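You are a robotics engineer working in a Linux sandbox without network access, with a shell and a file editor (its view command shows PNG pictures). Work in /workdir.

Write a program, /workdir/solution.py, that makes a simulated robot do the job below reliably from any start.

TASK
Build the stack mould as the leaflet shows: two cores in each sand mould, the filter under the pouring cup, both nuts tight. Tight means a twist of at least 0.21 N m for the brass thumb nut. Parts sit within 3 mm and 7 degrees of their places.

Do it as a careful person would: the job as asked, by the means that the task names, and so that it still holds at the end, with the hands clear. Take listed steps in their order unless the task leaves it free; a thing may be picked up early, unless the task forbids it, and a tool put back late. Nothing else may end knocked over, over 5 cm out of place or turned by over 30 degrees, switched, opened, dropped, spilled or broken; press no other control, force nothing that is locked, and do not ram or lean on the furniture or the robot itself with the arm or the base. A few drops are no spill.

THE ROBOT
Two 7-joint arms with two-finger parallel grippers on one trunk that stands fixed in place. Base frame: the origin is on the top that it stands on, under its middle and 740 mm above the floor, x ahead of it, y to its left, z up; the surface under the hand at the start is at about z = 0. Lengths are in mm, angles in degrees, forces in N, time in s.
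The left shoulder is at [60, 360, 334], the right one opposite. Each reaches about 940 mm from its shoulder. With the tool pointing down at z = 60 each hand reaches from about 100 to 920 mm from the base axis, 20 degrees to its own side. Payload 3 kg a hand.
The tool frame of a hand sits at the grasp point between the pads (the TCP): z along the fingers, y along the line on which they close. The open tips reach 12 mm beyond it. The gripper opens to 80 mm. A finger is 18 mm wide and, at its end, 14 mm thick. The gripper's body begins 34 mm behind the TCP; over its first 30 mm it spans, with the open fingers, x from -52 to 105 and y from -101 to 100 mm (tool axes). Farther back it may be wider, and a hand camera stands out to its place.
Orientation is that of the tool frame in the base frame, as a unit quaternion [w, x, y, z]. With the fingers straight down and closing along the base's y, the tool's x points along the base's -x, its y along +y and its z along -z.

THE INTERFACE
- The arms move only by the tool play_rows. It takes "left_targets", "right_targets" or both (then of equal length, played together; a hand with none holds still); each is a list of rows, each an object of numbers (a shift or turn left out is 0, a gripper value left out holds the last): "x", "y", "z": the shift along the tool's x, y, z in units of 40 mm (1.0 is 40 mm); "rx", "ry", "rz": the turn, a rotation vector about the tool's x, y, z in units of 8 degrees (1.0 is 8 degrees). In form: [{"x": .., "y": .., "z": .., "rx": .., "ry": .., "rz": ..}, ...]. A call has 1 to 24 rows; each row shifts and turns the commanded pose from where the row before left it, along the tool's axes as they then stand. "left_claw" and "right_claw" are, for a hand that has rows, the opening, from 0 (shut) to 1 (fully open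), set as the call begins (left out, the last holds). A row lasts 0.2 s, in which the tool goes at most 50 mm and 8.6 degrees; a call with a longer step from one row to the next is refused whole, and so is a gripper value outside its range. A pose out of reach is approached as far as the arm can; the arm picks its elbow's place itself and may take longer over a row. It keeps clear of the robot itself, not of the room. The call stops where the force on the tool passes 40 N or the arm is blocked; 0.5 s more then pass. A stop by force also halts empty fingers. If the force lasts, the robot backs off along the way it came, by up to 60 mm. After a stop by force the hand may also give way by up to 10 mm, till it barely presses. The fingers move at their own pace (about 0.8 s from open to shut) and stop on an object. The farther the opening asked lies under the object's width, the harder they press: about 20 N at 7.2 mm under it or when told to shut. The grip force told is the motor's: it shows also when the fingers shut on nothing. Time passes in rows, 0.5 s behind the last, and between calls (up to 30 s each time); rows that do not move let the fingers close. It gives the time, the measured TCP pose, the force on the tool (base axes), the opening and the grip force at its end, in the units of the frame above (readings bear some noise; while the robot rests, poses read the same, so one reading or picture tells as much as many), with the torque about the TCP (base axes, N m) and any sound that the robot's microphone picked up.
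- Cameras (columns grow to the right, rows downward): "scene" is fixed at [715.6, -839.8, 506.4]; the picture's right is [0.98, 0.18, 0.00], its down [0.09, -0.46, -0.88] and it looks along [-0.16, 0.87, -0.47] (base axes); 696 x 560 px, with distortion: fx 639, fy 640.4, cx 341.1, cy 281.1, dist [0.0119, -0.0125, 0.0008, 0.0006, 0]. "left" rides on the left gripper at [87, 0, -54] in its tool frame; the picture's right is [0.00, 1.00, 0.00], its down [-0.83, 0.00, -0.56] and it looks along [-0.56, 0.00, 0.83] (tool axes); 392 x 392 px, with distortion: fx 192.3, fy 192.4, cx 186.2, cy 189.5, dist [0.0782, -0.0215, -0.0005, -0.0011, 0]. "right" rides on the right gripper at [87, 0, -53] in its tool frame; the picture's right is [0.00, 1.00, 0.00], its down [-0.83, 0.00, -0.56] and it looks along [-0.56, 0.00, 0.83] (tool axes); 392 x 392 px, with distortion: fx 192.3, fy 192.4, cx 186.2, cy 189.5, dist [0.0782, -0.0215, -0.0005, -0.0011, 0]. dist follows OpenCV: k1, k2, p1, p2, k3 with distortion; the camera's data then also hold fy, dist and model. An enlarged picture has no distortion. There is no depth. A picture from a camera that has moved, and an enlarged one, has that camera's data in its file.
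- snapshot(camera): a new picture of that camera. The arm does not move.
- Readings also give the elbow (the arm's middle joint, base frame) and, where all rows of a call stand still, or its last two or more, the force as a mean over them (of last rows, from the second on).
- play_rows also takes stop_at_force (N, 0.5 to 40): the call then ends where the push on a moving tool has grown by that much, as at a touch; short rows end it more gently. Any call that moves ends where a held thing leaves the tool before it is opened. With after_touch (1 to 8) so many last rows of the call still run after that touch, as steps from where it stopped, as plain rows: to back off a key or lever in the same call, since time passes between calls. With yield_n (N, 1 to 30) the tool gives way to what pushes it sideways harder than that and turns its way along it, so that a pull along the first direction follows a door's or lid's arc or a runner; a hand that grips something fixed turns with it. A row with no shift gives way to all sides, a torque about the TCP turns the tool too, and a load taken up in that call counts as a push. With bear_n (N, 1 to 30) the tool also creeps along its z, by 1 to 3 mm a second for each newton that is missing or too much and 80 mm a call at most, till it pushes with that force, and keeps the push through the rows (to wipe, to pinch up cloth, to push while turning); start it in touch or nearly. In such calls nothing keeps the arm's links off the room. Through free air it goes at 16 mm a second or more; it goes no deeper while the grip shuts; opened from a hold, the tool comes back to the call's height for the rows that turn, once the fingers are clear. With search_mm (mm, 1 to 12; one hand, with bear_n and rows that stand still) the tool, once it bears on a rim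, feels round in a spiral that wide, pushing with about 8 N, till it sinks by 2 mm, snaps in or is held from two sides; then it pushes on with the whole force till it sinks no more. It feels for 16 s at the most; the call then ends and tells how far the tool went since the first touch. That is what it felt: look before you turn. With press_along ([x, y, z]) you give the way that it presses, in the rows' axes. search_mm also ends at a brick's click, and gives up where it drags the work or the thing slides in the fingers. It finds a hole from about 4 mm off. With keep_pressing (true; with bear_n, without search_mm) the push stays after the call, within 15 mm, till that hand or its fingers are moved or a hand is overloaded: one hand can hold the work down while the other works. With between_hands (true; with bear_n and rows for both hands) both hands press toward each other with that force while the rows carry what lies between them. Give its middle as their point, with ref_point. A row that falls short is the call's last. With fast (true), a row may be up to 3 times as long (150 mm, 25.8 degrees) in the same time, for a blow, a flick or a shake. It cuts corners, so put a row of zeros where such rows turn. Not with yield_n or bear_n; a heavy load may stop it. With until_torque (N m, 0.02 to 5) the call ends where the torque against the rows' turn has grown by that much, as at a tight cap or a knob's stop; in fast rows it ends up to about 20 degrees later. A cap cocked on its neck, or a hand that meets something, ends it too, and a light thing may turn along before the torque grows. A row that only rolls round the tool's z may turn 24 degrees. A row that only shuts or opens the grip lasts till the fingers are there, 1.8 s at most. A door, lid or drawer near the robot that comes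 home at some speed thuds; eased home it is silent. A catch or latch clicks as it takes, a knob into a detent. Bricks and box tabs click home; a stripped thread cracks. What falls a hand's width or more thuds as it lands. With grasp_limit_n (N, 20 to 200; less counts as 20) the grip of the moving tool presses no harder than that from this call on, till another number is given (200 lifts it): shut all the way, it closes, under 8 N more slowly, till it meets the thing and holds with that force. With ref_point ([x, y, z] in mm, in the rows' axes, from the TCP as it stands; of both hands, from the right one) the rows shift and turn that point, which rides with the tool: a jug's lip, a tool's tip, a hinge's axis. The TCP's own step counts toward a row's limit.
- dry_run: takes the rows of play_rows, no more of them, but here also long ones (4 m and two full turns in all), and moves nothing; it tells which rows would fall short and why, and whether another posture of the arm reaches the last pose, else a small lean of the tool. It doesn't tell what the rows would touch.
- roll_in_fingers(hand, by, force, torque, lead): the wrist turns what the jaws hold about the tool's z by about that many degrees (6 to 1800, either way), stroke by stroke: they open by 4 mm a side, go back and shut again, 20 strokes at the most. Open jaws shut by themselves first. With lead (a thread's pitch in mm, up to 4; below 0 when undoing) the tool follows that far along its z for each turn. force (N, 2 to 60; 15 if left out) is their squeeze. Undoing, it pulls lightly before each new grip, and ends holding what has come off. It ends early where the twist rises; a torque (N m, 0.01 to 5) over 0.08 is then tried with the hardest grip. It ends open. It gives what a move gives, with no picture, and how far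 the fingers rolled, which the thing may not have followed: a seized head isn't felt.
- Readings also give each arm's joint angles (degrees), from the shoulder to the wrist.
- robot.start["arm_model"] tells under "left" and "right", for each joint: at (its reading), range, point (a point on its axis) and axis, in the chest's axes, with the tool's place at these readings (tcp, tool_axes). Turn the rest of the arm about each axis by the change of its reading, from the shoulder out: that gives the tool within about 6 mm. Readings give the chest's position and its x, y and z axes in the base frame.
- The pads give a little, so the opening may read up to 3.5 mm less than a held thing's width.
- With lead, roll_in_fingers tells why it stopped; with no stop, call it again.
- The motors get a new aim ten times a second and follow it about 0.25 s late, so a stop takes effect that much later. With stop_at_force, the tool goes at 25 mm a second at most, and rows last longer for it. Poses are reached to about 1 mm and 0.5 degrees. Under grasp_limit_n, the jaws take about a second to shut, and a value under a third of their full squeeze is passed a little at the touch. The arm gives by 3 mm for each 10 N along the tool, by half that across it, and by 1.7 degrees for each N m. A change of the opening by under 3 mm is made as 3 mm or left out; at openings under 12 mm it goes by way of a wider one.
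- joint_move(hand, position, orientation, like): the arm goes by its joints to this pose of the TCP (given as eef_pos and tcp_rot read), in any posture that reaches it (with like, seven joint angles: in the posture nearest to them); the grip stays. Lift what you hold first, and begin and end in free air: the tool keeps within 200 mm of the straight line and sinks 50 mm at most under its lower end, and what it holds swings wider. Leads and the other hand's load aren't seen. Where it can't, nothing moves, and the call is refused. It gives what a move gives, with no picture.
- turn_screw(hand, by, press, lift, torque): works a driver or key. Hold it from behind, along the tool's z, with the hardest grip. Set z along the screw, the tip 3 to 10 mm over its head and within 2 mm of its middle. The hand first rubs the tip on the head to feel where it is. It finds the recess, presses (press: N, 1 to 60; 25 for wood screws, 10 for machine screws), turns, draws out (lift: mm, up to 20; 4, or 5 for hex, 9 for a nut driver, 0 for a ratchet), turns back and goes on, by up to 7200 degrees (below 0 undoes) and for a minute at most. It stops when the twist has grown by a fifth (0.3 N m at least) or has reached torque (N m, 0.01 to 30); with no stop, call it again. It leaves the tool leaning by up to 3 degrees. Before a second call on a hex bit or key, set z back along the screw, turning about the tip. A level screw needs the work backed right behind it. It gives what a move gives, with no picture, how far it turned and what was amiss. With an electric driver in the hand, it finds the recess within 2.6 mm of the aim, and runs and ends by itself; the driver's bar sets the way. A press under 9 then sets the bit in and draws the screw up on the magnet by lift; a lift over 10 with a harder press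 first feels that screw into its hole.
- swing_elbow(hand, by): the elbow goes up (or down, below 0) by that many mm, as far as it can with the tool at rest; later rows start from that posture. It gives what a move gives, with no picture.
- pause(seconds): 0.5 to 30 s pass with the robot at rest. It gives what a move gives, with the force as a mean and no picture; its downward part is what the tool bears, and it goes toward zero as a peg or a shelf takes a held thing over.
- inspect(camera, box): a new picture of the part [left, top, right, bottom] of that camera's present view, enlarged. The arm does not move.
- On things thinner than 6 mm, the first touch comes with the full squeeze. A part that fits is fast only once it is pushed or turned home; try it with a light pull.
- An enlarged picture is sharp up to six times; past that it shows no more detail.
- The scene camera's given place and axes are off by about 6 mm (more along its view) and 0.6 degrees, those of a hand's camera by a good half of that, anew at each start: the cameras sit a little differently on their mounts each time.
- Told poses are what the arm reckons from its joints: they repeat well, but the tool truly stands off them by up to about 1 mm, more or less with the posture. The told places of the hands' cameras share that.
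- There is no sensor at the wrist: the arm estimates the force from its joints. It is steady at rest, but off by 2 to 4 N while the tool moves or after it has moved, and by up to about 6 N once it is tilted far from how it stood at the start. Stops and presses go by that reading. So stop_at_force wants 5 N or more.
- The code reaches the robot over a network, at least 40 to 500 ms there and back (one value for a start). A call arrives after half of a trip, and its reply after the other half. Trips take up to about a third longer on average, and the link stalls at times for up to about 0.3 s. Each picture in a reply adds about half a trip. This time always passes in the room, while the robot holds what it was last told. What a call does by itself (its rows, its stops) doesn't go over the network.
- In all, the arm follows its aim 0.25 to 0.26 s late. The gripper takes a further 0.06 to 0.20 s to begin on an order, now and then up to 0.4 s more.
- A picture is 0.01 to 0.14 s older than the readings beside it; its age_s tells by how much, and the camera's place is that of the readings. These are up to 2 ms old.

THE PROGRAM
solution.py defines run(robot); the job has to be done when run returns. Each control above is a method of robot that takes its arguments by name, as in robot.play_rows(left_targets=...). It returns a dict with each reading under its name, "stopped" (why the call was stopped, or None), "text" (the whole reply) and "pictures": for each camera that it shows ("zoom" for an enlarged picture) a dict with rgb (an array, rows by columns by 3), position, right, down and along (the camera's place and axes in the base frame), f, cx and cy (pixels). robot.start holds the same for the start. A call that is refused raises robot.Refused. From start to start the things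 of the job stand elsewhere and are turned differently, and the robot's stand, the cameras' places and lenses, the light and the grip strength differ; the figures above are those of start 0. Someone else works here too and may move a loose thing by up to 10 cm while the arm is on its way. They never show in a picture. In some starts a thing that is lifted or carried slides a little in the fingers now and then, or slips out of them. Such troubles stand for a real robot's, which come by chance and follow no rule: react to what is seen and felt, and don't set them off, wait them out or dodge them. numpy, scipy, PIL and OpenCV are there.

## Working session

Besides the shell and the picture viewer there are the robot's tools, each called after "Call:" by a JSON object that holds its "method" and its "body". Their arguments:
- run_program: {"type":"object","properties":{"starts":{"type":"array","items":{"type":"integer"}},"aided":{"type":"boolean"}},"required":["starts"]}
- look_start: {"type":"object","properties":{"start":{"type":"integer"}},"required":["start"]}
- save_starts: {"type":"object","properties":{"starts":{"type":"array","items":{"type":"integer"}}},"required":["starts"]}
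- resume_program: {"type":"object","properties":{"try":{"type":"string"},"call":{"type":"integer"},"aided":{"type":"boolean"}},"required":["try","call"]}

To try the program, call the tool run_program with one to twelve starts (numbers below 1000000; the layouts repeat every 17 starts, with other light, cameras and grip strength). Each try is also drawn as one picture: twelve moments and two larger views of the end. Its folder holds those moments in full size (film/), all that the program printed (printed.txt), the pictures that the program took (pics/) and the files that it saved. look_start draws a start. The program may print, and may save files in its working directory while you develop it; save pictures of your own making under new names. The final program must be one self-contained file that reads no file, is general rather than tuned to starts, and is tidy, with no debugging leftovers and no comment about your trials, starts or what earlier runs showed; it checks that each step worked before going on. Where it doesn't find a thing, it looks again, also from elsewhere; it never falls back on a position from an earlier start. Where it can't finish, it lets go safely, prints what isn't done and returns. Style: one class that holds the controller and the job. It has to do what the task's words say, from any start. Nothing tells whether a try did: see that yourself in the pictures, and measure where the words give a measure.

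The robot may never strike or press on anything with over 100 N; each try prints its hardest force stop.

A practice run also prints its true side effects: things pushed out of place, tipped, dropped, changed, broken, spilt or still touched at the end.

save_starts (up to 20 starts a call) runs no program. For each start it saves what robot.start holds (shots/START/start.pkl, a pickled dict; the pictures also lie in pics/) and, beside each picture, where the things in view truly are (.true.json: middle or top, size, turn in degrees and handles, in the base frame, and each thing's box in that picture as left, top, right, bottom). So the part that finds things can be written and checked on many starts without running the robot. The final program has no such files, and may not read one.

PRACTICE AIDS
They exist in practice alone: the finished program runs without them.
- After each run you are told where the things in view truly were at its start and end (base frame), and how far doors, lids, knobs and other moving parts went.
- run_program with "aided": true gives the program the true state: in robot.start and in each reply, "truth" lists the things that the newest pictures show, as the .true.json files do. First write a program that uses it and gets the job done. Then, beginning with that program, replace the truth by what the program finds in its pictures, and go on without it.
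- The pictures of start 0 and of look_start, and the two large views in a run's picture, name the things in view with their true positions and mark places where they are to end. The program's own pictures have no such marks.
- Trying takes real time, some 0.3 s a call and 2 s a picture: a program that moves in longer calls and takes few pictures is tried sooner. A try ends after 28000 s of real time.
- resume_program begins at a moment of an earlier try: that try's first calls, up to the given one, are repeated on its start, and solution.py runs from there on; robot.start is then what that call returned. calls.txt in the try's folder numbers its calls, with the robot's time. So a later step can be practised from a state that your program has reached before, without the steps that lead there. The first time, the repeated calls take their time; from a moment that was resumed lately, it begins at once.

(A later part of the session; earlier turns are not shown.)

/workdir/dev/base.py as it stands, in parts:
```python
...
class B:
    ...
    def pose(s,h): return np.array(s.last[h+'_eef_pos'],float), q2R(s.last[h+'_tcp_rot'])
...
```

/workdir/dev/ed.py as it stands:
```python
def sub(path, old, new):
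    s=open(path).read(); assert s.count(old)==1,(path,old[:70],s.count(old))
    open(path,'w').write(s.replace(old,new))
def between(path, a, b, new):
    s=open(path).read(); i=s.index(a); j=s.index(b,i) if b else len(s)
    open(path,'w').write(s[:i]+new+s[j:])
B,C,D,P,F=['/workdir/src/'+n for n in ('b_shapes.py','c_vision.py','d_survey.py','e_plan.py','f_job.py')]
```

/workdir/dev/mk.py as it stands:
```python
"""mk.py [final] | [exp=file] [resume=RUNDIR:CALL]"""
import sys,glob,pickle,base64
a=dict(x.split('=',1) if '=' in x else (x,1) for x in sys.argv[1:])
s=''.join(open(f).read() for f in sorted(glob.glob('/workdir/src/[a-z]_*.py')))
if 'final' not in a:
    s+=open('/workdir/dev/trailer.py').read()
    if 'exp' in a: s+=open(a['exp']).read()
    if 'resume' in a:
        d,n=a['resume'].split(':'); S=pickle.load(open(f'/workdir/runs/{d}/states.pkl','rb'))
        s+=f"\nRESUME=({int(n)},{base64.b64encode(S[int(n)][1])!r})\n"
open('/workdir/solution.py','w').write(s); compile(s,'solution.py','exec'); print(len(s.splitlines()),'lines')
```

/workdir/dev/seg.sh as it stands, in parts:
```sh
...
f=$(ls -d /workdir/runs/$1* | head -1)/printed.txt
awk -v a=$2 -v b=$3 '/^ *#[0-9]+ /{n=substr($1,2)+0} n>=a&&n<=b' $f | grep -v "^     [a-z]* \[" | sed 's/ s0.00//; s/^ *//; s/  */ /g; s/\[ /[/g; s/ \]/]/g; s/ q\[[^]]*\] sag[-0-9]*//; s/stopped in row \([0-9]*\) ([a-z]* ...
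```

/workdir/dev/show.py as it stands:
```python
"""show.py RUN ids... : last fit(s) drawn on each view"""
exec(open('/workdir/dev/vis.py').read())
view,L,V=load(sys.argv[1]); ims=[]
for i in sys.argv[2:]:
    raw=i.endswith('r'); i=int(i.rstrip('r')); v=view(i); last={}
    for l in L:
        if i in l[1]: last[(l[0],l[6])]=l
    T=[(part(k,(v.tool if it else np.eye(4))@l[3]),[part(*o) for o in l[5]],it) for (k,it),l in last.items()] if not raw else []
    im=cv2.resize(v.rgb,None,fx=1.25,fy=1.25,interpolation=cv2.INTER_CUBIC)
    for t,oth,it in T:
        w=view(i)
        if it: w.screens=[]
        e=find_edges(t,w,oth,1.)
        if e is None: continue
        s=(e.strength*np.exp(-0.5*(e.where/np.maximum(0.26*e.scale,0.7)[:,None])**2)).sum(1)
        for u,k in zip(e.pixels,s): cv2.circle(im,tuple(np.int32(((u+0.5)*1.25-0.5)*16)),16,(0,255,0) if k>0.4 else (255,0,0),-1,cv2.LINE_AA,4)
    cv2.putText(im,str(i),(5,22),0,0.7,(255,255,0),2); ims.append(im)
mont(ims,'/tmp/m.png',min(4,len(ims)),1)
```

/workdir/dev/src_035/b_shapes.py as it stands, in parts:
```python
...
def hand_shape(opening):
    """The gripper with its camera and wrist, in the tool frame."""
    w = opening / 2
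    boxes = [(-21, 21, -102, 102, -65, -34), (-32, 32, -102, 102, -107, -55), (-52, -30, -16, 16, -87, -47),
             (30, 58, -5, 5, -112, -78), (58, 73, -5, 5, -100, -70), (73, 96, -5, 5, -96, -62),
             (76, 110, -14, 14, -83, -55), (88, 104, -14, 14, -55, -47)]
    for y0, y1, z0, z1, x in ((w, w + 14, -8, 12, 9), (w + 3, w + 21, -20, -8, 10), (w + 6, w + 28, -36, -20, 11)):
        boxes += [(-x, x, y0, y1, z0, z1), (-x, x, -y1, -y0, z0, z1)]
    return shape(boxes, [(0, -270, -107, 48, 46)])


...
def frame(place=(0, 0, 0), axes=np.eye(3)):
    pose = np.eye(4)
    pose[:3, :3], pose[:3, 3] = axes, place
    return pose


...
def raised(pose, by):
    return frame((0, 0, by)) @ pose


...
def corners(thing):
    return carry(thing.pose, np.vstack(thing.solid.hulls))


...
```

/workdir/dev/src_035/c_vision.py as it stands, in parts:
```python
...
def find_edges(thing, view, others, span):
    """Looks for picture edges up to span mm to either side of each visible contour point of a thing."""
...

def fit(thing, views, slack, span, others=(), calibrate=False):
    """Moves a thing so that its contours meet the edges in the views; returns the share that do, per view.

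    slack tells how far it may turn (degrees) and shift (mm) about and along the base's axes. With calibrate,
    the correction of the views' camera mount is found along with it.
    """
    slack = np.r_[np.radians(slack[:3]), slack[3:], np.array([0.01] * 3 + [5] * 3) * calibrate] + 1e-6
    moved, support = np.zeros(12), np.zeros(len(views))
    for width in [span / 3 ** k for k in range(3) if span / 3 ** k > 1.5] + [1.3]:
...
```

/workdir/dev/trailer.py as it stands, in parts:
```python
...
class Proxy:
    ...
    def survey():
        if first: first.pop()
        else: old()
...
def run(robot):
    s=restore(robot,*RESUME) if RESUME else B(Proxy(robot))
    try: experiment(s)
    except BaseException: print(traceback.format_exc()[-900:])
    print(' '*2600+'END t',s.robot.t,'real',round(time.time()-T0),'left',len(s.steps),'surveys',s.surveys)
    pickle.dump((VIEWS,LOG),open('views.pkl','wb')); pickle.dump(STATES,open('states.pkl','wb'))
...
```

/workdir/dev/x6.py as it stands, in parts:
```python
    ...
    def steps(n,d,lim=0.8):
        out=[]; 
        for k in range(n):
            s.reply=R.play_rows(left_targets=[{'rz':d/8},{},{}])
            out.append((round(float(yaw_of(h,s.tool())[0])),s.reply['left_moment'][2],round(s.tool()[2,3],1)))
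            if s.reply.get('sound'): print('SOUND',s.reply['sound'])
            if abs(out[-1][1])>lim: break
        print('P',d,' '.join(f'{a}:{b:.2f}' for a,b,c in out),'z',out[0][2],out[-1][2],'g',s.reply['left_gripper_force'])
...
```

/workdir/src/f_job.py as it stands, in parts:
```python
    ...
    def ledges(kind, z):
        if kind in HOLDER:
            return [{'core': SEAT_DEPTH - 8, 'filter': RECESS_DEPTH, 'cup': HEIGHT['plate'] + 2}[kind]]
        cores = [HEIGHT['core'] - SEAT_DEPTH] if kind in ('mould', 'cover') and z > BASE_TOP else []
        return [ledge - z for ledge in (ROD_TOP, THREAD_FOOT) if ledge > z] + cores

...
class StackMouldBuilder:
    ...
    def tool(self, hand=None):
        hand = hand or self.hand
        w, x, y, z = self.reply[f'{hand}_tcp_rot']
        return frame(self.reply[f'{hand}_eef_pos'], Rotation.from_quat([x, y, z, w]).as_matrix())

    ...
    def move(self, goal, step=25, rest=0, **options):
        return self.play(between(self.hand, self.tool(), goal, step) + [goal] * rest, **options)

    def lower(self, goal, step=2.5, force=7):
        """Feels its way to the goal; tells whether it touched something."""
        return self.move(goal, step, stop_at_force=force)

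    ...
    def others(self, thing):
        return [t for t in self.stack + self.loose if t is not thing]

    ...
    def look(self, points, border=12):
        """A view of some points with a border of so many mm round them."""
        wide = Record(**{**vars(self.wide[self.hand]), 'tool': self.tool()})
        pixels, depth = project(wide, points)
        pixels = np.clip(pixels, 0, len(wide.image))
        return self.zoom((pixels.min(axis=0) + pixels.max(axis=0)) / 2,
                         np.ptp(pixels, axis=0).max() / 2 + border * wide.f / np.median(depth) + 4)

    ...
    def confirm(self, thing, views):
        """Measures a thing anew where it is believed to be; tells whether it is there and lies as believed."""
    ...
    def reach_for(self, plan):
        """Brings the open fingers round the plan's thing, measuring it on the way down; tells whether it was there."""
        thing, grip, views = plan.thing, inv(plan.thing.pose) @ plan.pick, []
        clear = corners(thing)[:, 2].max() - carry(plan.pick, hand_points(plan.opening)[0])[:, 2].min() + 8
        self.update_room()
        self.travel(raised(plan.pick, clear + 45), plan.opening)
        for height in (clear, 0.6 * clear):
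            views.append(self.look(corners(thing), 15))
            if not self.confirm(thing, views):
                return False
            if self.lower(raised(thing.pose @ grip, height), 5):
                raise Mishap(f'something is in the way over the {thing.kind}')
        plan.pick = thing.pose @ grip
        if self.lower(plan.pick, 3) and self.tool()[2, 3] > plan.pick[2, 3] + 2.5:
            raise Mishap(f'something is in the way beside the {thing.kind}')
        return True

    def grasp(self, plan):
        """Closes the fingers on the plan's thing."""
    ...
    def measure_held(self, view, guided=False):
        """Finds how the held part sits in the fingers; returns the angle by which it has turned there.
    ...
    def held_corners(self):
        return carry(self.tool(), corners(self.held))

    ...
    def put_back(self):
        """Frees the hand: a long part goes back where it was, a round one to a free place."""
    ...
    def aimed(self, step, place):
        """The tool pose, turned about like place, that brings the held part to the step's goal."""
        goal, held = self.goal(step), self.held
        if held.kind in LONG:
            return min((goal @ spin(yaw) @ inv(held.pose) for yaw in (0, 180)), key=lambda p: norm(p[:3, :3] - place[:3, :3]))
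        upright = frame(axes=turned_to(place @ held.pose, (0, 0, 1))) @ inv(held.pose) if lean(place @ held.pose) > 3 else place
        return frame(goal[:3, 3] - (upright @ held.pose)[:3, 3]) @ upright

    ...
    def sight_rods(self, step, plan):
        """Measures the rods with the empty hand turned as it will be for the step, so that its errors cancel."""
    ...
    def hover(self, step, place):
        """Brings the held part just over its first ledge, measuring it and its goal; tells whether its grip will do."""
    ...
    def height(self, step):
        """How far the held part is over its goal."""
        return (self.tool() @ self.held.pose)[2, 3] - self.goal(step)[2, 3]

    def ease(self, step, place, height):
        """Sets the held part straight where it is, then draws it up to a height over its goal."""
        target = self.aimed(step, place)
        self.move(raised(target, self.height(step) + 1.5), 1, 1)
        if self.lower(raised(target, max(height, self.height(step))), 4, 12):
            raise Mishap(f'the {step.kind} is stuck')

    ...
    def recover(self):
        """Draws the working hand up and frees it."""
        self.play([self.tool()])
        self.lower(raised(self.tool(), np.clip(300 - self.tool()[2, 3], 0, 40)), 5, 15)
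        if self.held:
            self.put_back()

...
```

View /tmp/m.png

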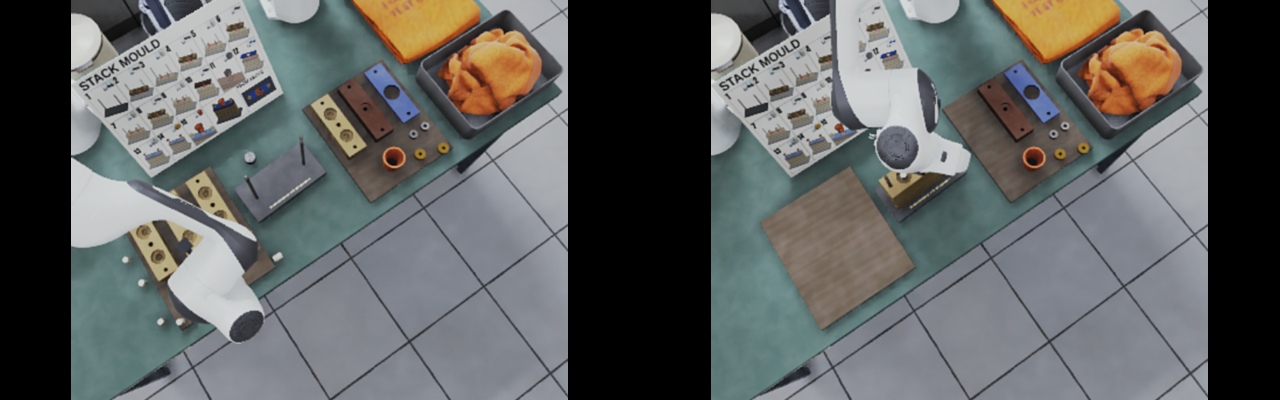

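```bash
cd /workdir && f=runs/035_start77/printed.txt; sed -n '1056,1103p;1146,1176p' $f | cut -c1-200 | sed 's/ q\[.*\] sag[-0-9]*//; s/stopped in row/row/; s/(left hand)//; s/  */ /g; s/| true.*//'
```

```text
 PLAN 0.2s nut [712.9 151. 17.4] yaw 0.0 lean 0.0 s0.52 left final True w29 c2.8 [712.9 151. 25.1] tw 87 tilt 0 roll -0 -> [530.5 93.8 189. ] tw 81 tilt 0 roll 0
 #1063 t1452 l n14 [530.4 93.3 274.3] e[-0.1 -0.5 0.3] r0.1 F[-2. -1. 0.] M[ 0.35 0.14 -0.04] w42.4 g0.1 
 holder v370 base [462.5 124.4 98.1] yaw 156.3 lean 0.0 s0.56 moved [0.64 0.4 0.08] sup [0.85] 
 #1065 t1454 l n4 [530.5 93.1 224.5] e[ 0.1 -0.2 0.2] r0.0 F[-1. -2. 2.] M[ 0.36 0.02 -0.04] w42.4 g0.0 
 holder v371 base [462.3 124.4 98.3] yaw 156.3 lean 0.0 s0.56 moved [-0.11 0.02 0.22] sup [0.87 0.84] 
 #1067 t1457 l n9 [712.8 151.8 111.6] e[-0.1 0.8 0. ] r0.1 F[ 0. -2. -1.] M[ 0.34 0.21 -0.12] w42.4 g0.1 
 #1068 t1458 l n3 [712.9 151.3 89.9] e[0. 0.3 0.2] r0.2 F[ 0. -1. 1.] M[ 0.33 0.07 -0.21] w42.4 g0.0 
 confirm v372 True nut [714.8 152.1 17.3] yaw 0.0 lean 0.0 s0.52 moved [ 1.9 1. -0. ] sup [0.32] 
 #1070 t1461 l n10 [714.7 151.6 44.8] e[-0.1 -0.5 0.2] r0.2 F[ 0. -0. -1.] M[ 0.44 0.26 -0.05] w42.4 g0.0 
 confirm v373 True nut [715. 152.1 17.5] yaw 0.0 lean 0.0 s0.52 moved [0.2 0. 0.1] sup [0.2 0.19] 
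 #1072 t1462 l n2 [715. 152.3 36.7] e[-0. 0.2 -0.2] r0.2 F[-1. -1. -0.] M[ 0.35 0.23 -0.08] w42.4 g0.0 
 #1073 t1464 l n4 [714.8 152.6 25.7] e[-0.2 0.5 0.5] r0.4 F[-1. -1. -0.] M[ 0.35 0.07 -0.03] w42.4 g0.0 
 #1074 t1465 l n1 [714.8 152.5 25.7] e[ 0. -0.1 0. ] r0.0 F[-2. -1. -0.] M[ 0.37 0.06 -0.03] w27.6 g16.5 
 #1075 t1466 l n3 [714.6 152.7 41.5] e[-0.2 0.2 -0.2] r0.0 F[-2. -1. -1.] M[ 0.28 0.19 -0.18] w27.6 g17.7 
 #1076 t1469 l n12 [531.2 94.7 233.3] e[0.2 0.5 0.5] r0.4 F[-1. -1. -0.] M[ 0.46 0.14 -0.19] w27.6 g16.5 
 held v374 turn 0.4 shift [-0.23 0.22 -0.24] sup [0.89] nut [531.4 95. 225.3] yaw -17.5 lean 0.7 s0.00 
 holder v374 base [462.6 124.7 98.2] yaw 156.3 lean 0.0 s0.56 moved [ 0.26 0.33 -0.14] sup [0.71] 
 #1078 t1471 l n4 [532.1 94.3 218.7] e[1. 0. 0.2] r0.3 F[ 1. -1. -1.] M[0.36 0.42 0.02] w27.6 g16.8 
 #1079 t1472 l n1 [531.2 94.5 214.4] e[0.1 0.2 0.4] r0.3 F[ 1. -1. -0.] M[0.32 0.24 0.07] w27.6 g16.5 
 #1080 t1473 l n7 [531.3 94.4 209.3] e[0.2 0.1 5.8] r0.4 F[ 0. -0. 0.] M[ 0.41 0.24 -0.3 ] w27.6 g16.6 row 6 : TOUCH 
 held v375 turn 0.2 shift [-0.01 0.09 -0.1 ] sup [0.94] nut [531.5 94.7 201.4] yaw -18.0 lean 0.2 s0.00 
 #1082 t1475 l n3 [531.3 94.3 210.4] e[ 0.2 0.1 -0.4] r0.4 F[ 0. -0. -0.] M[ 0.36 0.19 -0.11] w27.6 g16.4 
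 #1083 t1476 l n1 [531. 94.4 213.7] e[-0.1 0.2 -0.2] r0.4 F[ 0. 0. -1.] M[ 0.26 0.11 -0.05] w27.6 g16.7 
 ledge 21 r0 False h24.3
 #1084 t1476 l n1 [530.9 93.9 214.6] e[-0.2 -0.3 0.7] r0.5 F[ 0. -0. -1.] M[ 0.08 0.2 -0.17] w27.6 g16.6 
 #1085 t1482 l n24 [531.2 92.9 209.3] e[-0.2 -0.3 1.9] r0.4 F[-2. -0. 2.] M[ 0.34 0.06 -0.11] w27.6 g17.0 
 #1086 t1483 l n4 [531. 92.8 209.2] e[-0.1 -1.4 5.8] r0.2 F[-2. -2. 1.] M[ 0.29 0.22 -0.14] w27.6 g17.6 row 4 : TOUCH 
 held v376 turn 0.1 shift [-0.1 0.05 0.02] sup [0.95] nut [531.3 93.2 201.3] yaw -17.9 lean 0.2 s0.00 
 #1088 t1485 l n4 [531.8 94.1 211. ] e[ 0.8 -0. 0.3] r0.4 F[-2. -2. 0.] M[ 0.43 0.13 -0.12] w27.6 g16.6 
 #1089 t1486 l n1 [530.6 94.5 213.6] e[-0.4 0.4 -0.3] r0.2 F[-1. -3. 0.] M[ 0.34 0.21 -0.12] w27.6 g16.6 
 ledge 21 r1 False h24.2
 #1090 t1486 l n1 [530.6 94.5 213.5] e[-0.4 0.4 -0.4] r0.2 F[-1. -3. 0.] M[ 0.36 0.21 -0.12] w27.6 g17.1 
 #1091 t1492 l n24 [531.9 92.2 209.3] e[ 0.5 -0.5 1.9] r0.3 F[-2. -1. 4.] M[ 0.41 0.32 -0.09] w27.6 g17.2 
 #1092 t1493 l n4 [531.8 92.5 209.3] e[ 0.8 -1.6 5.9] r0.3 F[-1. -1. 2.] M[ 0.29 0.3 -0.05] w27.6 g17.0 row 4 : TOUCH 
 held v377 turn 0.0 shift [-0.04 0.01 -0.05] sup [0.95] nut [532.1 92.9 201.5] yaw -17.4 lean 0.2 s0.00 
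 #1094 t1495 l n4 [531. 93.5 211.1] e[ 0.1 -0.6 0.3] r0.2 F[-1. -1. -0.] M[ 0.25 0.17 -0.16] w27.6 g17.2 
 #1095 t1496 l n1 [531. 94.1 213.4] e[ 0.1 -0. -0.4] r0.2 F[-1. -1. -0.] M[ 0.3 0.13 -0.09] w27.6 g16.8 
 ledge 21 r1.5 False h24.1
 #1096 t1496 l n1 [530.8 93.9 213.3] e[-0.1 -0.2 -0.5] r0.2 F[-1. -1. -0.] M[ 0.28 0.13 -0.09] w27.6 g16.7 
 #1097 t1502 l n24 [531.1 91.5 209.3] e[-0.4 -0.7 2. ] r0.3 F[-0. -1. 1.] M[0.26 0.18 0. ] w27.6 g16.6 
 #1098 t1503 l n4 [531.1 91.6 209.3] e[ 0.2 -2.5 6. ] r0.3 F[-0. -0. 1.] M[ 0.3 0.2 -0.04] w27.6 g16.7 row 3 : TOUCH 
 held v378 turn 0.0 shift [ 0.01 0. -0. ] sup [0.94] nut [531.4 92. 201.5] yaw -17.4 lean 0.2 s0.00 
 #1100 t1505 l n4 [530.5 93.9 211. ] e[-0.4 -0.2 0.2] r0.3 F[-0. -1. 0.] M[ 0.2 0.1 -0.06] w27.6 g16.6 
 #1101 t1505 l n1 [531.5 93.4 214.1] e[ 0.6 -0.7 0.3] r0.3 F[-1. -1. 0.] M[ 0.25 0.12 -0.13] w27.6 g16.8 
 ledge 21 r2 False h24.8
 #1102 t1507 l n3 [530.7 94.2 215. ] e[-0.2 0.1 -0.6] r0.3 F[-1. -1. 0.] M[ 0.35 -0.03 0.07] w27.6 g16.7 
 #1103 t1508 l n3 [531.2 94.1 226.7] e[ 0.3 -0. 0.4] r0.3 F[-1. -1. -0.] M[ 0.44 0.27 -0.17] w27.6 g17.4 
 insert False
 PLAN 0.1s nut [640.7 260. 17.3] yaw 0.0 lean 0.0 s0.00 left final True w29 c2.2 [640.7 260. 25. ] tw 73 tilt 0 roll 0 -> [531.4 94.4 189.1] tw 117 tilt 0 roll 0
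 #1140 t1562 l n15 [530.7 93.8 273. ] e[-0.7 -0.6 -1. ] r0.3 F[-0. -1. 1.] M[ 0.31 0.31 -0.08] w42.4 g0.2 
 holder v385 base [462.2 124.1 98. ] yaw 156.3 lean 0.0 s0.56 moved [-0.54 -0.46 -0.08] sup [0.95] 
 #1142 t1564 l n4 [529.9 93.6 222.8] e[-0.8 -0.2 -0.2] r0.2 F[-0. -0. 0.] M[0.15 0.34 0.03] w42.4 g0.0 
 holder v386 base [462.3 124.1 97.9] yaw 156.3 lean 0.0 s0.56 moved [ 0.08 -0.06 -0.07] sup [0.89 0.88] 
 #1144 t1566 l n9 [640.8 260.2 108.8] e[0.1 0.2 0.2] r0.1 F[ 1. -1. 0.] M[0.16 0.24 0.04] w42.4 g0.0 
 #1145 t1568 l n3 [640.8 260.5 89.3] e[ 0.1 0.5 -0.3] r0.1 F[-0. -0. 1.] M[0.17 0.19 0.05] w42.4 g0.1 
 confirm v387 True nut [640. 262.2 17.3] yaw -0.0 lean 0.0 s0.00 moved [-0.7 2.2 -0. ] sup [0.31] 
 #1147 t1570 l n9 [640.2 262. 44.7] e[ 0.2 -0.2 0.1] r0.1 F[-0. -1. -0.] M[0.25 0.03 0.14] w42.4 g0.0 
 confirm v388 True nut [640.2 262.2 17.4] yaw 0.0 lean 0.0 s0.00 moved [ 0.2 -0. 0.1] sup [0.19 0.21] 
 #1149 t1572 l n2 [640.2 262.4 36.6] e[-0. 0.2 -0.3] r0.1 F[ 0. -0. 1.] M[ 0.19 0.25 -0.03] w42.4 g0.0 
 #1150 t1573 l n4 [640.2 262.6 24.8] e[-0. 0.4 -0.3] r0.1 F[-1. 0. 2.] M[ 0.1 0.23 -0.12] w42.4 g0.0 
 #1151 t1574 l n1 [640.2 262.7 24.8] e[0. 0.1 0. ] r0.0 F[-1. 0. 2.] M[ 0.08 0.22 -0.12] w29.2 g17.0 
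 #1152 t1576 l n2 [640.7 262.5 41. ] e[ 0.5 -0.2 0.2] r0.0 F[-0. -0. -0.] M[ 0.1 0.37 -0.26] w29.2 g16.9 
 #1153 t1578 l n11 [530.2 93.8 231.4] e[-0.9 -0.2 -0.2] r0.1 F[ 0. 1. -1.] M[0.14 0.25 0.06] w29.0 g16.7 
 held v389 turn 0.6 shift [-0.25 0.22 -0.68] sup [0.79] nut [530.1 94. 224.7] yaw 24.2 lean 0.6 s0.00 
 holder v389 base [462.7 124.1 98. ] yaw 156.3 lean 0.0 s0.56 moved [0.39 0.08 0.08] sup [0.85] 
 #1155 t1580 l n4 [530.8 93.8 216.1] e[-0.7 0. -0.9] r0.2 F[-1. -0. 1.] M[ 0.29 0.11 -0.12] w29.0 g17.7 
 #1156 t1581 l n1 [531.8 93.2 213.1] e[ 0.3 -0.6 0.6] r0.2 F[-1. -0. 1.] M[0.41 0.17 0.07] w29.0 g17.3 
 #1157 t1582 l n7 [531.6 93.6 208.5] e[ 0.1 -0.2 6.5] r0.2 F[-2. -1. 2.] M[0.3 0.09 0.06] w29.0 g16.8 row 6 : TOUCH 
 held v390 turn 0.4 shift [ 0.04 0.07 -0.1 ] sup [0.85] nut [531.4 93.9 201.9] yaw 24.2 lean 0.3 s0.00 
 #1159 t1584 l n3 [531.5 93.3 210.6] e[-0. -0.4 0.6] r0.5 F[-1. -1. -0.] M[0.44 0.21 0.02] w29.0 g17.3 
 #1160 t1585 l n1 [531.6 93.6 212.3] e[ 0.1 -0.1 -0.1] r0.3 F[-1. -1. -0.] M[ 0.34 0.24 -0.02] w29.0 g16.6 
 ledge 21 r0 False h24.4
 #1161 t1586 l n1 [531.6 93.6 212.2] e[ 0.1 -0.1 -0.2] r0.3 F[-1. -1. -1.] M[ 0.36 0.25 -0.03] w29.0 g17.3 
 #1162 t1591 l n24 [531.3 93.2 207.6] e[-0.6 0.4 1.7] r0.5 F[-0. 0. 1.] M[ 0.11 0.41 -0.18] w27.6 g21.6 
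 #1163 t1593 l n4 [531.6 93.8 202. ] e[0.1 0.1 0.1] r0.1 F[-1. 1. 0.] M[ 0.07 0.19 -0.14] w27.6 g21.5 
 ledge 21 r1 True h14.1
 #1164 t1595 l n10 [531.9 94.1 195. ] e[0.4 0.4 7.1] r0.1 F[-1. 1. 0.] M[-0.08 0.16 0.07] w27.6 g21.1 row 7 : TOUCH 
 insert True
SCREW call 1165
```

```bash
cd /workdir && cat > dev/t_ledge.py <<'EOF'
import re,glob,sys,collections
for d in sorted(glob.glob(f'/workdir/runs/{sys.argv[1]}_*')):
    S=collections.defaultdict(str); k=None
    for l in open(d+'/printed.txt'):
        m=re.match(r'STEP (\d+) (\w+)',l)
        if m: k=m.group(2); S[k]+=' '
        m=re.match(r' +ledge ([\d.]+) r([\d.]+) (\w+)',l)
        if m: S[k]+='.' if m.group(3)=='True' else 'x'
        if 'not in the fingers' in l and 'Trying' in l: S[k]+='S'
    print(d[-2:],'|'.join(f'{k[:3]}:{v}' for k,v in S.items()))
EOF
python dev/t_ledge.py 035; python dev/t_ledge.py 031
```

```text
68 mou: .. ... ... ...|cor: . . . .  . . .  .|cov: ...|fil: .|pla: .x.|col: ..  ..|nut: . x. |cup: .
69 mou: .. ... ...   S S S ...|cor: . . . . . .  S  S  .  .|cov: ...|fil: .|pla: ..|col: .. ..|nut:  xx.   x. |cup: .
71 mou: S .. .x.. ... ...|cor: . . . . . . . .|cov: ...|fil: .|pla: ..|col: .. ..|nut: . . |cup: .
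72 mou: .. ... ... ...|cor: .  . . . . . .  .|cov: ...|fil: .|pla: ..|col: .. ..|nut: x.  . |cup: .
73 mou: .. ... ... ...|cor: . . . . . . .  .|cov: ...|fil: .|pla: ..|col:  .. .x.|nut: .  . |cup: .
74 mou: .. ... ... ...|cor: . . . . . . .  .|cov: ...|fil: .|pla: .x.|col: .. ..|nut: xx. xx. |cup: .
75 mou: .. ... ... ...|cor: . . . . . . . .|cov: ...|fil: .|pla: .x.|col: .. ..|nut: . . |cup: .
76 mou: .x.S  ... ... .x..|cor: . . . . . . .  .|cov: ...|fil: .|pla: ..|col: .. ..|nut: .  x. |cup: .
77 mou: .. ... ... ...|cor: . . . . . .  . S  .|cov: ...|fil: .|pla: ..|col:      x.xxxx ..     ..|nut: S S S xxxxxxxx x.  S xx. |cup: .
80 mou: .. ... ... ...|cor: . . . . . S S . . .|cov: ...|fil: .|pla: ..|col: .. ..|nut: . . |cup: .
81 mou: .. ... ... ...|cor: . . . . . . .  .|cov: ...|fil: .|pla: ..|col: .. S ..|nut: . S  . |cup: .
82 mou: .. ... ... ...|cor: . . . . . . .  .|cov: ...|fil: .|pla: ..|col: .. ..|nut: x.  x. |cup: .
51 mou: .. ... ... ...|cor: . . . . . . S .  .|cov: ...|fil: .|pla: .x.|col: ..  ..|nut: .  .|cup: .
52 mou: .. S ... S S  ...|cor:    . S S S . .   . 
53 mou: .. ... ... ...|cor: . . . . .  . 
56 
59 mou: .. ... ... ...|cor: . . . . . . .  .|cov: ...|fil: .|pla: ..|col: .. ..|nut: .  x.|cup: .
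60 mou: .. ... S ... ...|cor: . . . . S S .  .  .          
61 mou: .. ... ... ...|cor: . . . . . . .  .|cov: ...|fil: .|pla: ..|col: .. ..|nut: .  .|cup:  .
62 mou: .. ... ... ...|cor: . . . . . S S . .  .|cov: ...|fil: .|pla: ..|col: ..  ..|nut: .  .|cup: .
64 mou: .. ... ... ...|cor: . . . . . . .  .|cov: ...|fil: .|pla: ..|col: .xxxxx.xxxx .. .xxxx.xxxx  ..|nut: x.  .|cup: .
65 
66 mou: .. ... ... ...|cor: . . . . . . .  .|cov: ...|fil: .|pla: ..|col: ..  ..|nut: . .|cup: .
67 mou: .. ... ... ...|cor: . . .  . . .  .  .|cov: ...|fil: .|pla: ..|col: .. ..|nut: x. xxx.|cup: .
```

```bash
cd /workdir && python dev/show.py 035_start77 374 375 376 378 389 390 212 213
```

```text
(no output)
```

View /tmp/m.png

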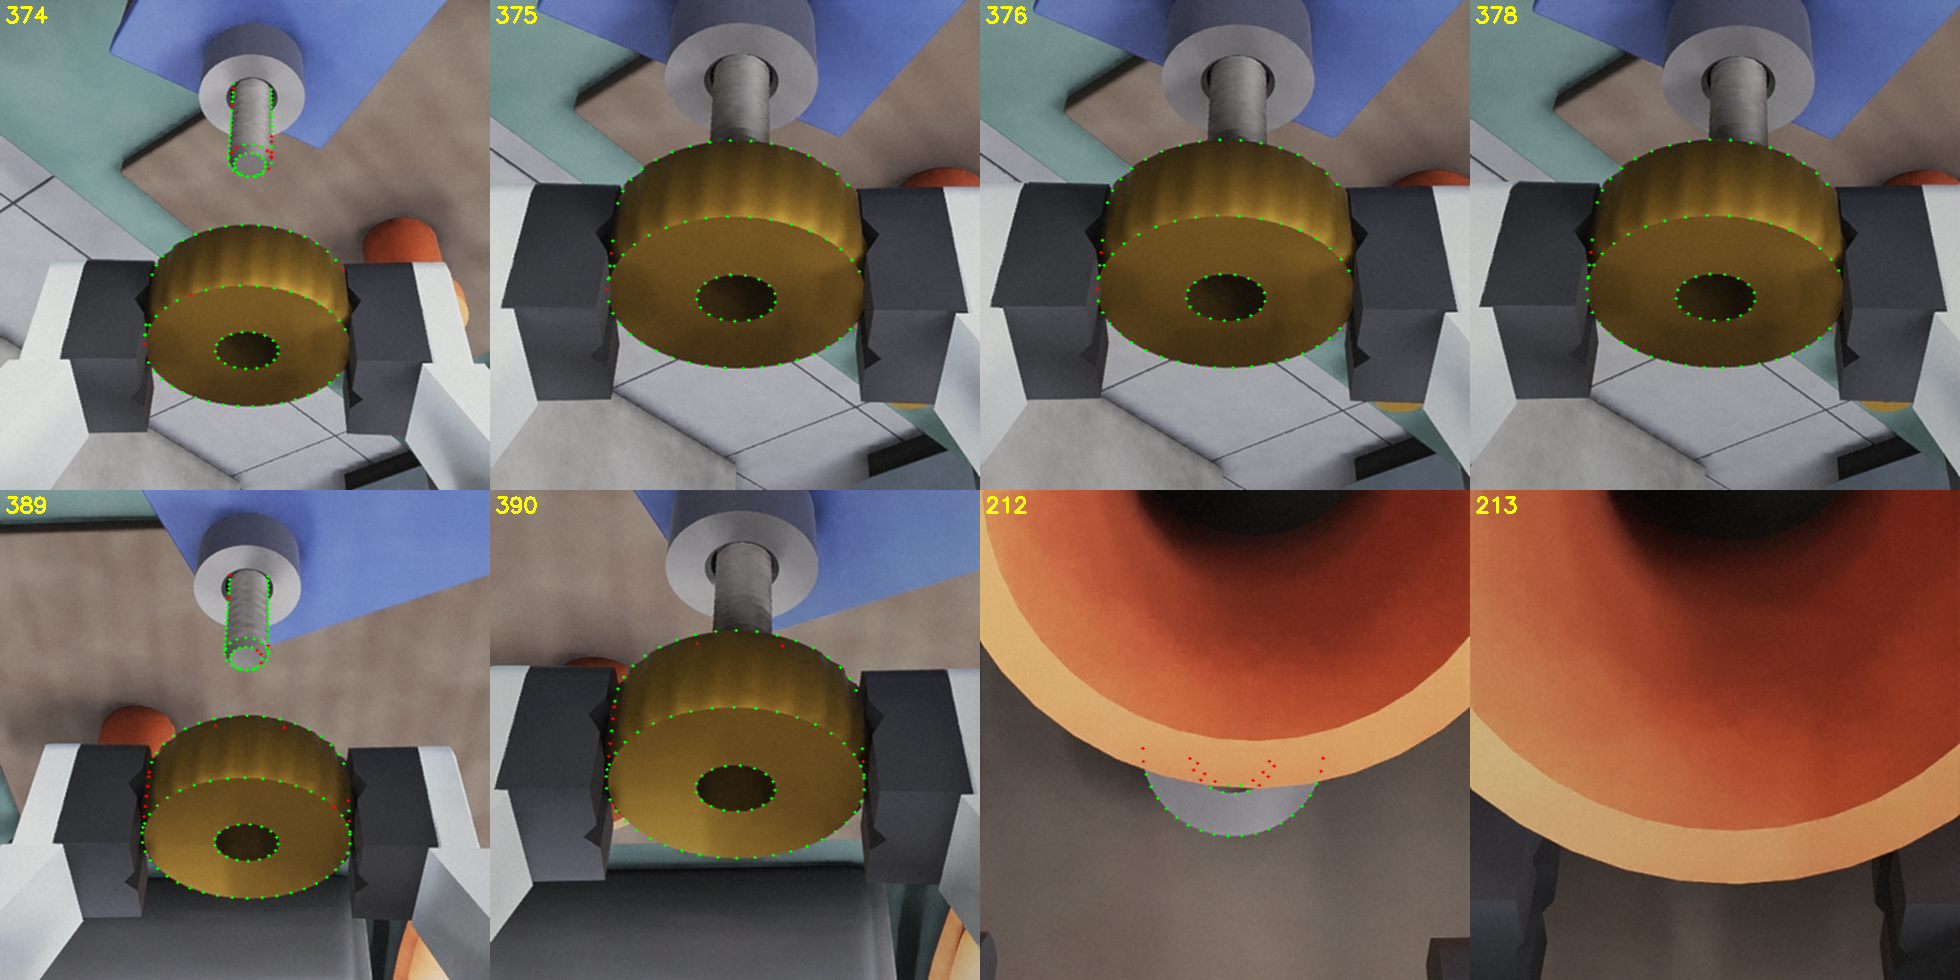

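```bash
cd /workdir && cat > /tmp/e.py <<'EOF'
exec(open('dev/ed.py').read())
sub(B,"(76, 110, -14, 14, -83, -55), (88, 104, -14, 14, -55, -47)]","(76, 110, -14, 14, -83, -55), (88, 104, -14, 14, -55, -47), (-32, 32, -95, 95, -160, -107)]")
sub(F,"""            views.append(self.look(corners(thing), 15))
            if not self.confirm(thing, views):
                return False
""","""            view = self.look(corners(thing), 15)
            views += [view] if in_sight(thing, view, self.others(thing)) else []
            if not views or not self.confirm(thing, views):
                return False
""")
sub(C,"def fit(thing, views, slack",'''def in_sight(thing, view, others):
    """Whether the others leave at least half of a thing's contours to be seen."""
    alone, among = [find_edges(thing, view, screens, 1) for screens in ([], others)]
    return among is not None and 2 * len(among.local) >= len(alone.local)


def fit(thing, views, slack''')
EOF
python /tmp/e.py && cat > dev/x35.py <<'EOF'

def experiment(s):
    s.recover(); s.survey(); rng=np.random.default_rng(int(abs(s.stack[0].pose[0,3])*100))
    for step in (s.steps[17], s.steps[15]):
        plan=s.plan(step)
        if not plan.final: continue
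        s.sight_rods(step,plan)
        if not s.reach_for(plan): continue
        s.grasp(plan); s.move(raised(s.tool(),16),8)
        for r in (0,0.7,0.7,1.2,1.2,2,2.5):
            s.hover(step,plan.place); a=rng.uniform(0,6.28)
            target=frame((r*np.cos(a),r*np.sin(a),0))@s.aimed(step,plan.place)
            for ledge in step.ledges:
                s.lower(raised(target,ledge+3.5),8,10) or s.lower(raised(target,max(ledge-7,-2.5)),1.8,6)
                h=s.height(step); p0=s.tool()[:3,3]-s.aimed(step,plan.place)[:3,3]; t0=s.robot.t
                if h<max(ledge-4.5,2.2): print('RES',step.kind,ledge,r,'direct',p0[:2].round(1)); continue
                s.reply=s.robot.play_rows(**{f'{s.hand}_targets':[{}]*2},bear_n=5,search_mm=3,press_along=(-s.tool()[2,:3]).tolist())
                s.aim[s.hand]=s.tool(); p1=s.tool()[:3,3]-s.aimed(step,plan.place)[:3,3]; h1=s.height(step)
                turn_=s.measure_held(s.look(s.held_corners()))
                print('RES',step.kind,ledge,r,f'search h{h:.1f}->{h1:.1f}/{s.height(step):.1f}',p0[:2].round(1),p1[:2].round(1),f'turn{turn_:.1f} t{s.robot.t-t0:.0f}','|',str(s.reply['stopped'])[:110])
                print('TXT',s.reply['text'][:900].replace('\n',' ; '))
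            s.ease(step,plan.place,step.ledges[0]+16)
        s.put_back()
EOF
python dev/mk.py exp=dev/x35.py && sed -i "s/print(' '\*2600+'END t',/print('.\\\\n'*1300+'END t',/" dev/trailer.py && grep -n "END t" dev/trailer.py && sed -i "s/print('.\\\\n'\*1300+'END t',/print(' '*2600+'END t',/" dev/trailer.py && grep -n "END t" dev/trailer.py
```

```text
1737 lines
98:    print('.\n'*1300+'END t',s.robot.t,'real',round(time.time()-T0),'left',len(s.steps),'surveys',s.surveys)
98:    print(' '*2600+'END t',s.robot.t,'real',round(time.time()-T0),'left',len(s.steps),'surveys',s.surveys)
```

Call:
{"method": "run_program", "body": {"starts": [88,91,92,97], "aided": true}}

```text
start 88: the program ran to its end; ended at 359 s after 249 calls; force stops 0; side effects: none; picture: runs/036_start88/film.png
truly, at the start (base frame, mm): mould stack base middle [451.0, 49.0, 97.0], turned 162.0 degrees; sand mould middle [440.0, -352.0, 24.0], turned 166.0 degrees; white core middle [627.0, -320.0, 22.0], turned 146.0 degrees; white core middle [626.0, -242.0, 22.0], turned 174.0 degrees; sand mould middle [465.0, -240.0, 24.0], turned -180.0 degrees; white core middle [636.0, -282.0, 22.0], turned -67.0 degrees; white core middle [587.0, -405.0, 12.0], turned -54.0 degrees; sand mould middle [422.0, -151.0, 24.0], turned -166.0 degrees; white core middle [595.0, -210.0, 22.0], turned 90.0 degrees; white core middle [671.0, -269.0, 22.0], turned -115.0 degrees; sand mould middle [455.0, 221.0, 24.0], turned -177.0 degrees; white core middle [650.0, -93.0, 12.0], turned -6.0 degrees; white core middle [641.0, -132.0, 22.0], turned 38.0 degrees; brown cover mould middle [450.0, 309.0, 22.0], turned -177.0 degrees; foam filter middle [585.0, 215.0, 19.0], turned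 93.0 degrees; blue clamp plate middle [446.0, 396.0, 24.0], turned -177.0 degrees
truly, at the end (base frame, mm): mould stack base middle [452.0, 50.0, 97.0], turned 163.0 degrees; sand mould middle [440.0, -352.0, 24.0], turned 166.0 degrees; white core middle [627.0, -320.0, 22.0], turned 146.0 degrees; white core middle [626.0, -242.0, 22.0], turned 174.0 degrees; sand mould middle [465.0, -240.0, 24.0], turned -180.0 degrees; white core middle [636.0, -282.0, 22.0], turned -67.0 degrees; white core middle [587.0, -405.0, 12.0], turned -54.0 degrees; sand mould middle [422.0, -151.0, 24.0], turned -166.0 degrees; white core middle [595.0, -210.0, 22.0], turned 90.0 degrees; white core middle [671.0, -269.0, 22.0], turned -115.0 degrees; sand mould middle [455.0, 221.0, 24.0], turned -177.0 degrees; white core middle [650.0, -93.0, 12.0], turned -6.0 degrees; white core middle [641.0, -132.0, 22.0], turned 38.0 degrees; brown cover mould middle [450.0, 309.0, 22.0], turned -177.0 degrees; foam filter middle [585.0, 215.0, 19.0], turned 93.0 degrees; blue clamp plate middle [446.0, 396.0, 24.0], turned -177.0 degrees
                                                                                                                                                                                                                                                                                                                                                                                                                                                                                                                                                                                                                                                                                                                                                                                                                                                                                                                                                                                                                                                                                                                                                                                                                                                                                                           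                                                                                                                                                                                                                                                                                                                                                                                                                                                                                                                                                                                                                                                                                                                                                                                                                                                                                                                                                                                                                                                                                                                                                                                                                                                  END t 359.4 real 666 left 21 surveys 1

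start 91: the program ran to its end; ended at 113 s after 63 calls; force stops 0; side effects: none; picture: runs/036_start91/film.png
truly, at the start (base frame, mm): mould stack base middle [502.0, 25.0, 97.0], turned 93.0 degrees; sand mould middle [465.0, -328.0, 24.0], turned 180.0 degrees; white core middle [458.0, -402.0, 12.0], turned -91.0 degrees; white core middle [590.0, -242.0, 22.0], turned 106.0 degrees; sand mould middle [465.0, -240.0, 24.0], turned 180.0 degrees; white core middle [530.0, -396.0, 12.0], turned 154.0 degrees; white core middle [636.0, -401.0, 12.0], turned -60.0 degrees; sand mould middle [465.0, -152.0, 24.0], turned 180.0 degrees; white core middle [675.0, -269.0, 22.0], turned -180.0 degrees; white core middle [663.0, -362.0, 22.0], turned -3.0 degrees; sand mould middle [465.0, 232.0, 24.0], turned 180.0 degrees; white core middle [662.0, -88.0, 8.0], turned -1.0 degrees; white core middle [613.0, -121.0, 22.0], turned 42.0 degrees; brown cover mould middle [465.0, 320.0, 22.0], turned 180.0 degrees; foam filter middle [402.0, -7.0, 9.0], turned -31.0 degrees; blue clamp plate middle [465.0, 408.0, 24.0], turned 180.0 degrees
truly, at the end (base frame, mm): mould stack base middle [502.0, 25.0, 97.0], turned 93.0 degrees; sand mould middle [465.0, -328.0, 24.0], turned 180.0 degrees; white core middle [458.0, -402.0, 12.0], turned -91.0 degrees; white core middle [590.0, -242.0, 22.0], turned 106.0 degrees; sand mould middle [465.0, -240.0, 24.0], turned 180.0 degrees; white core middle [530.0, -396.0, 12.0], turned 154.0 degrees; white core middle [636.0, -401.0, 12.0], turned -60.0 degrees; sand mould middle [465.0, -152.0, 24.0], turned 180.0 degrees; white core middle [675.0, -269.0, 22.0], turned -180.0 degrees; white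 core middle [663.0, -362.0, 22.0], turned -3.0 degrees; sand mould middle [465.0, 232.0, 24.0], turned 180.0 degrees; white core middle [662.0, -88.0, 8.0], turned -1.0 degrees; white core middle [613.0, -121.0, 22.0], turned 42.0 degrees; brown cover mould middle [465.0, 320.0, 22.0], turned 180.0 degrees; foam filter middle [402.0, -7.0, 9.0], turned -31.0 degrees; blue clamp plate middle [465.0, 408.0, 24.0], turned 180.0 degrees
                                                                                                                                                                                                                                                                                                                                                                                                                                                                                                                                                                                                                                                                                                                                                                                                                                                                                                                                                                                                                                                                                                                                                                                                                                                                                                                                                                                                                                                                                                                                                                                                                                                                                                                                                                                                                                                                                                                                                                                                                                          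                                                                                                                                                                                                                                                                                                                                                                                                                                                                                                                   END t 112.5 real 164 left 21 surveys 1

start 92: the program ran to its end; ended at 459 s after 266 calls; force stops 0; side effects: none; picture: runs/036_start92/film.png
truly, at the start (base frame, mm): mould stack base middle [453.0, 66.0, 97.0], turned -12.0 degrees; sand mould middle [465.0, -278.0, 24.0], turned -180.0 degrees; white core middle [604.0, -223.0, 22.0], turned 91.0 degrees; white core middle [589.0, -268.0, 22.0], turned 29.0 degrees; sand mould middle [465.0, -190.0, 24.0], turned -180.0 degrees; white core middle [613.0, -321.0, 22.0], turned -120.0 degrees; white core middle [574.0, -337.0, 12.0], turned 48.0 degrees; sand mould middle [465.0, -102.0, 24.0], turned -180.0 degrees; white core middle [609.0, -169.0, 22.0], turned -155.0 degrees; white core middle [644.0, -110.0, 22.0], turned 94.0 degrees; sand mould middle [465.0, 282.0, 24.0], turned 180.0 degrees; white core middle [653.0, -71.0, 22.0], turned 113.0 degrees; white core middle [689.0, -115.0, 12.0], turned -147.0 degrees; brown cover mould middle [465.0, 370.0, 22.0], turned 180.0 degrees; foam filter middle [595.0, 270.0, 19.0], turned 90.0 degrees; blue clamp plate middle [465.0, 458.0, 24.0], turned 180.0 degrees
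truly, at the end (base frame, mm): mould stack base middle [453.0, 66.0, 97.0], turned -12.0 degrees; sand mould middle [465.0, -278.0, 24.0], turned -180.0 degrees; white core middle [604.0, -223.0, 22.0], turned 91.0 degrees; white core middle [589.0, -268.0, 22.0], turned 29.0 degrees; sand mould middle [465.0, -190.0, 24.0], turned -180.0 degrees; white core middle [613.0, -321.0, 22.0], turned -120.0 degrees; white core middle [574.0, -337.0, 12.0], turned 48.0 degrees; sand mould middle [465.0, -102.0, 24.0], turned -180.0 degrees; white core middle [609.0, -169.0, 22.0], turned -155.0 degrees; white core middle [644.0, -110.0, 22.0], turned 94.0 degrees; sand mould middle [465.0, 282.0, 24.0], turned -180.0 degrees; white core middle [653.0, -71.0, 22.0], turned 113.0 degrees; white core middle [689.0, -115.0, 12.0], turned -147.0 degrees; brown cover mould middle [465.0, 370.0, 22.0], turned -180.0 degrees; foam filter middle [595.0, 270.0, 19.0], turned 90.0 degrees; blue clamp plate middle [465.0, 458.0, 24.0], turned -180.0 degrees
                                                                                                                                                                                                                                                                                                                                                                                                                                                                                                                                                                                                                                                                                                                                                                                                                                                                                                                                                                                                                                                                                                                                                                                                                                                                                                                                                                                            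                                                                                                                                                                                                                                                                                                                                                                                                                                                                                                                                                                                                                                                                                                                                                                                                                                                                                                                                                                                                                                                                                                                                                                 END t 459.2 real 833 left 21 surveys 1

start 97: the program ran to its end; ended at 218 s after 160 calls; force stops 0; side effects: sm nut0 is still touched; picture: runs/036_start97/film.png
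truly, at the start (base frame, mm): mould stack base middle [405.0, 122.0, 97.0], turned -2.0 degrees; sand mould middle [465.0, -278.0, 24.0], turned -180.0 degrees; white core middle [635.0, -340.0, 12.0], turned -24.0 degrees; white core middle [602.0, -334.0, 12.0], turned 66.0 degrees; sand mould middle [465.0, -190.0, 24.0], turned -180.0 degrees; white core middle [643.0, -283.0, 22.0], turned 174.0 degrees; white core middle [525.0, -337.0, 12.0], turned 75.0 degrees; sand mould middle [465.0, -102.0, 24.0], turned -180.0 degrees; white core middle [595.0, -160.0, 22.0], turned 90.0 degrees; white core middle [673.0, -341.0, 12.0], turned -91.0 degrees; sand mould middle [465.0, 282.0, 24.0], turned 180.0 degrees; white core middle [635.0, -72.0, 22.0], turned 154.0 degrees; white core middle [688.0, -249.0, 12.0], turned -149.0 degrees; brown cover mould middle [465.0, 370.0, 22.0], turned 180.0 degrees; foam filter middle [590.0, 141.0, 9.0], turned -103.0 degrees; blue clamp plate middle [465.0, 458.0, 24.0], turned 180.0 degrees
truly, at the end (base frame, mm): mould stack base middle [405.0, 122.0, 97.0], turned -2.0 degrees; sand mould middle [465.0, -278.0, 24.0], turned -180.0 degrees; white core middle [635.0, -340.0, 12.0], turned -24.0 degrees; white core middle [602.0, -334.0, 12.0], turned 66.0 degrees; sand mould middle [465.0, -190.0, 24.0], turned -180.0 degrees; white core middle [643.0, -283.0, 22.0], turned 174.0 degrees; white core middle [525.0, -337.0, 12.0], turned 75.0 degrees; sand mould middle [465.0, -102.0, 24.0], turned -180.0 degrees; white core middle [595.0, -160.0, 22.0], turned 90.0 degrees; white core middle [673.0, -341.0, 12.0], turned -91.0 degrees; sand mould middle [465.0, 282.0, 24.0], turned -180.0 degrees; white core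 middle [635.0, -72.0, 22.0], turned 154.0 degrees; white core middle [688.0, -249.0, 12.0], turned -149.0 degrees; brown cover mould middle [465.0, 370.0, 22.0], turned -180.0 degrees; foam filter middle [590.0, 141.0, 9.0], turned -103.0 degrees; blue clamp plate middle [465.0, 458.0, 24.0], turned -180.0 degrees
                                                                                                                                                                                                                                                                                                                                                                                                                                                                                                                                                                                                                                                                                                                                                                                                                                                                                                                                                                                                                                                                                                                                                                                                                                                                                                                                                                                                                                                                                                                                                                                                                                                                                                                                                                                                                                                                                                                                                                                                                                                                                                                                                                   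                                                                                                                                                                                                                                                                                                                                                                                          END t 217.6 real 333 left 21 surveys 1
```

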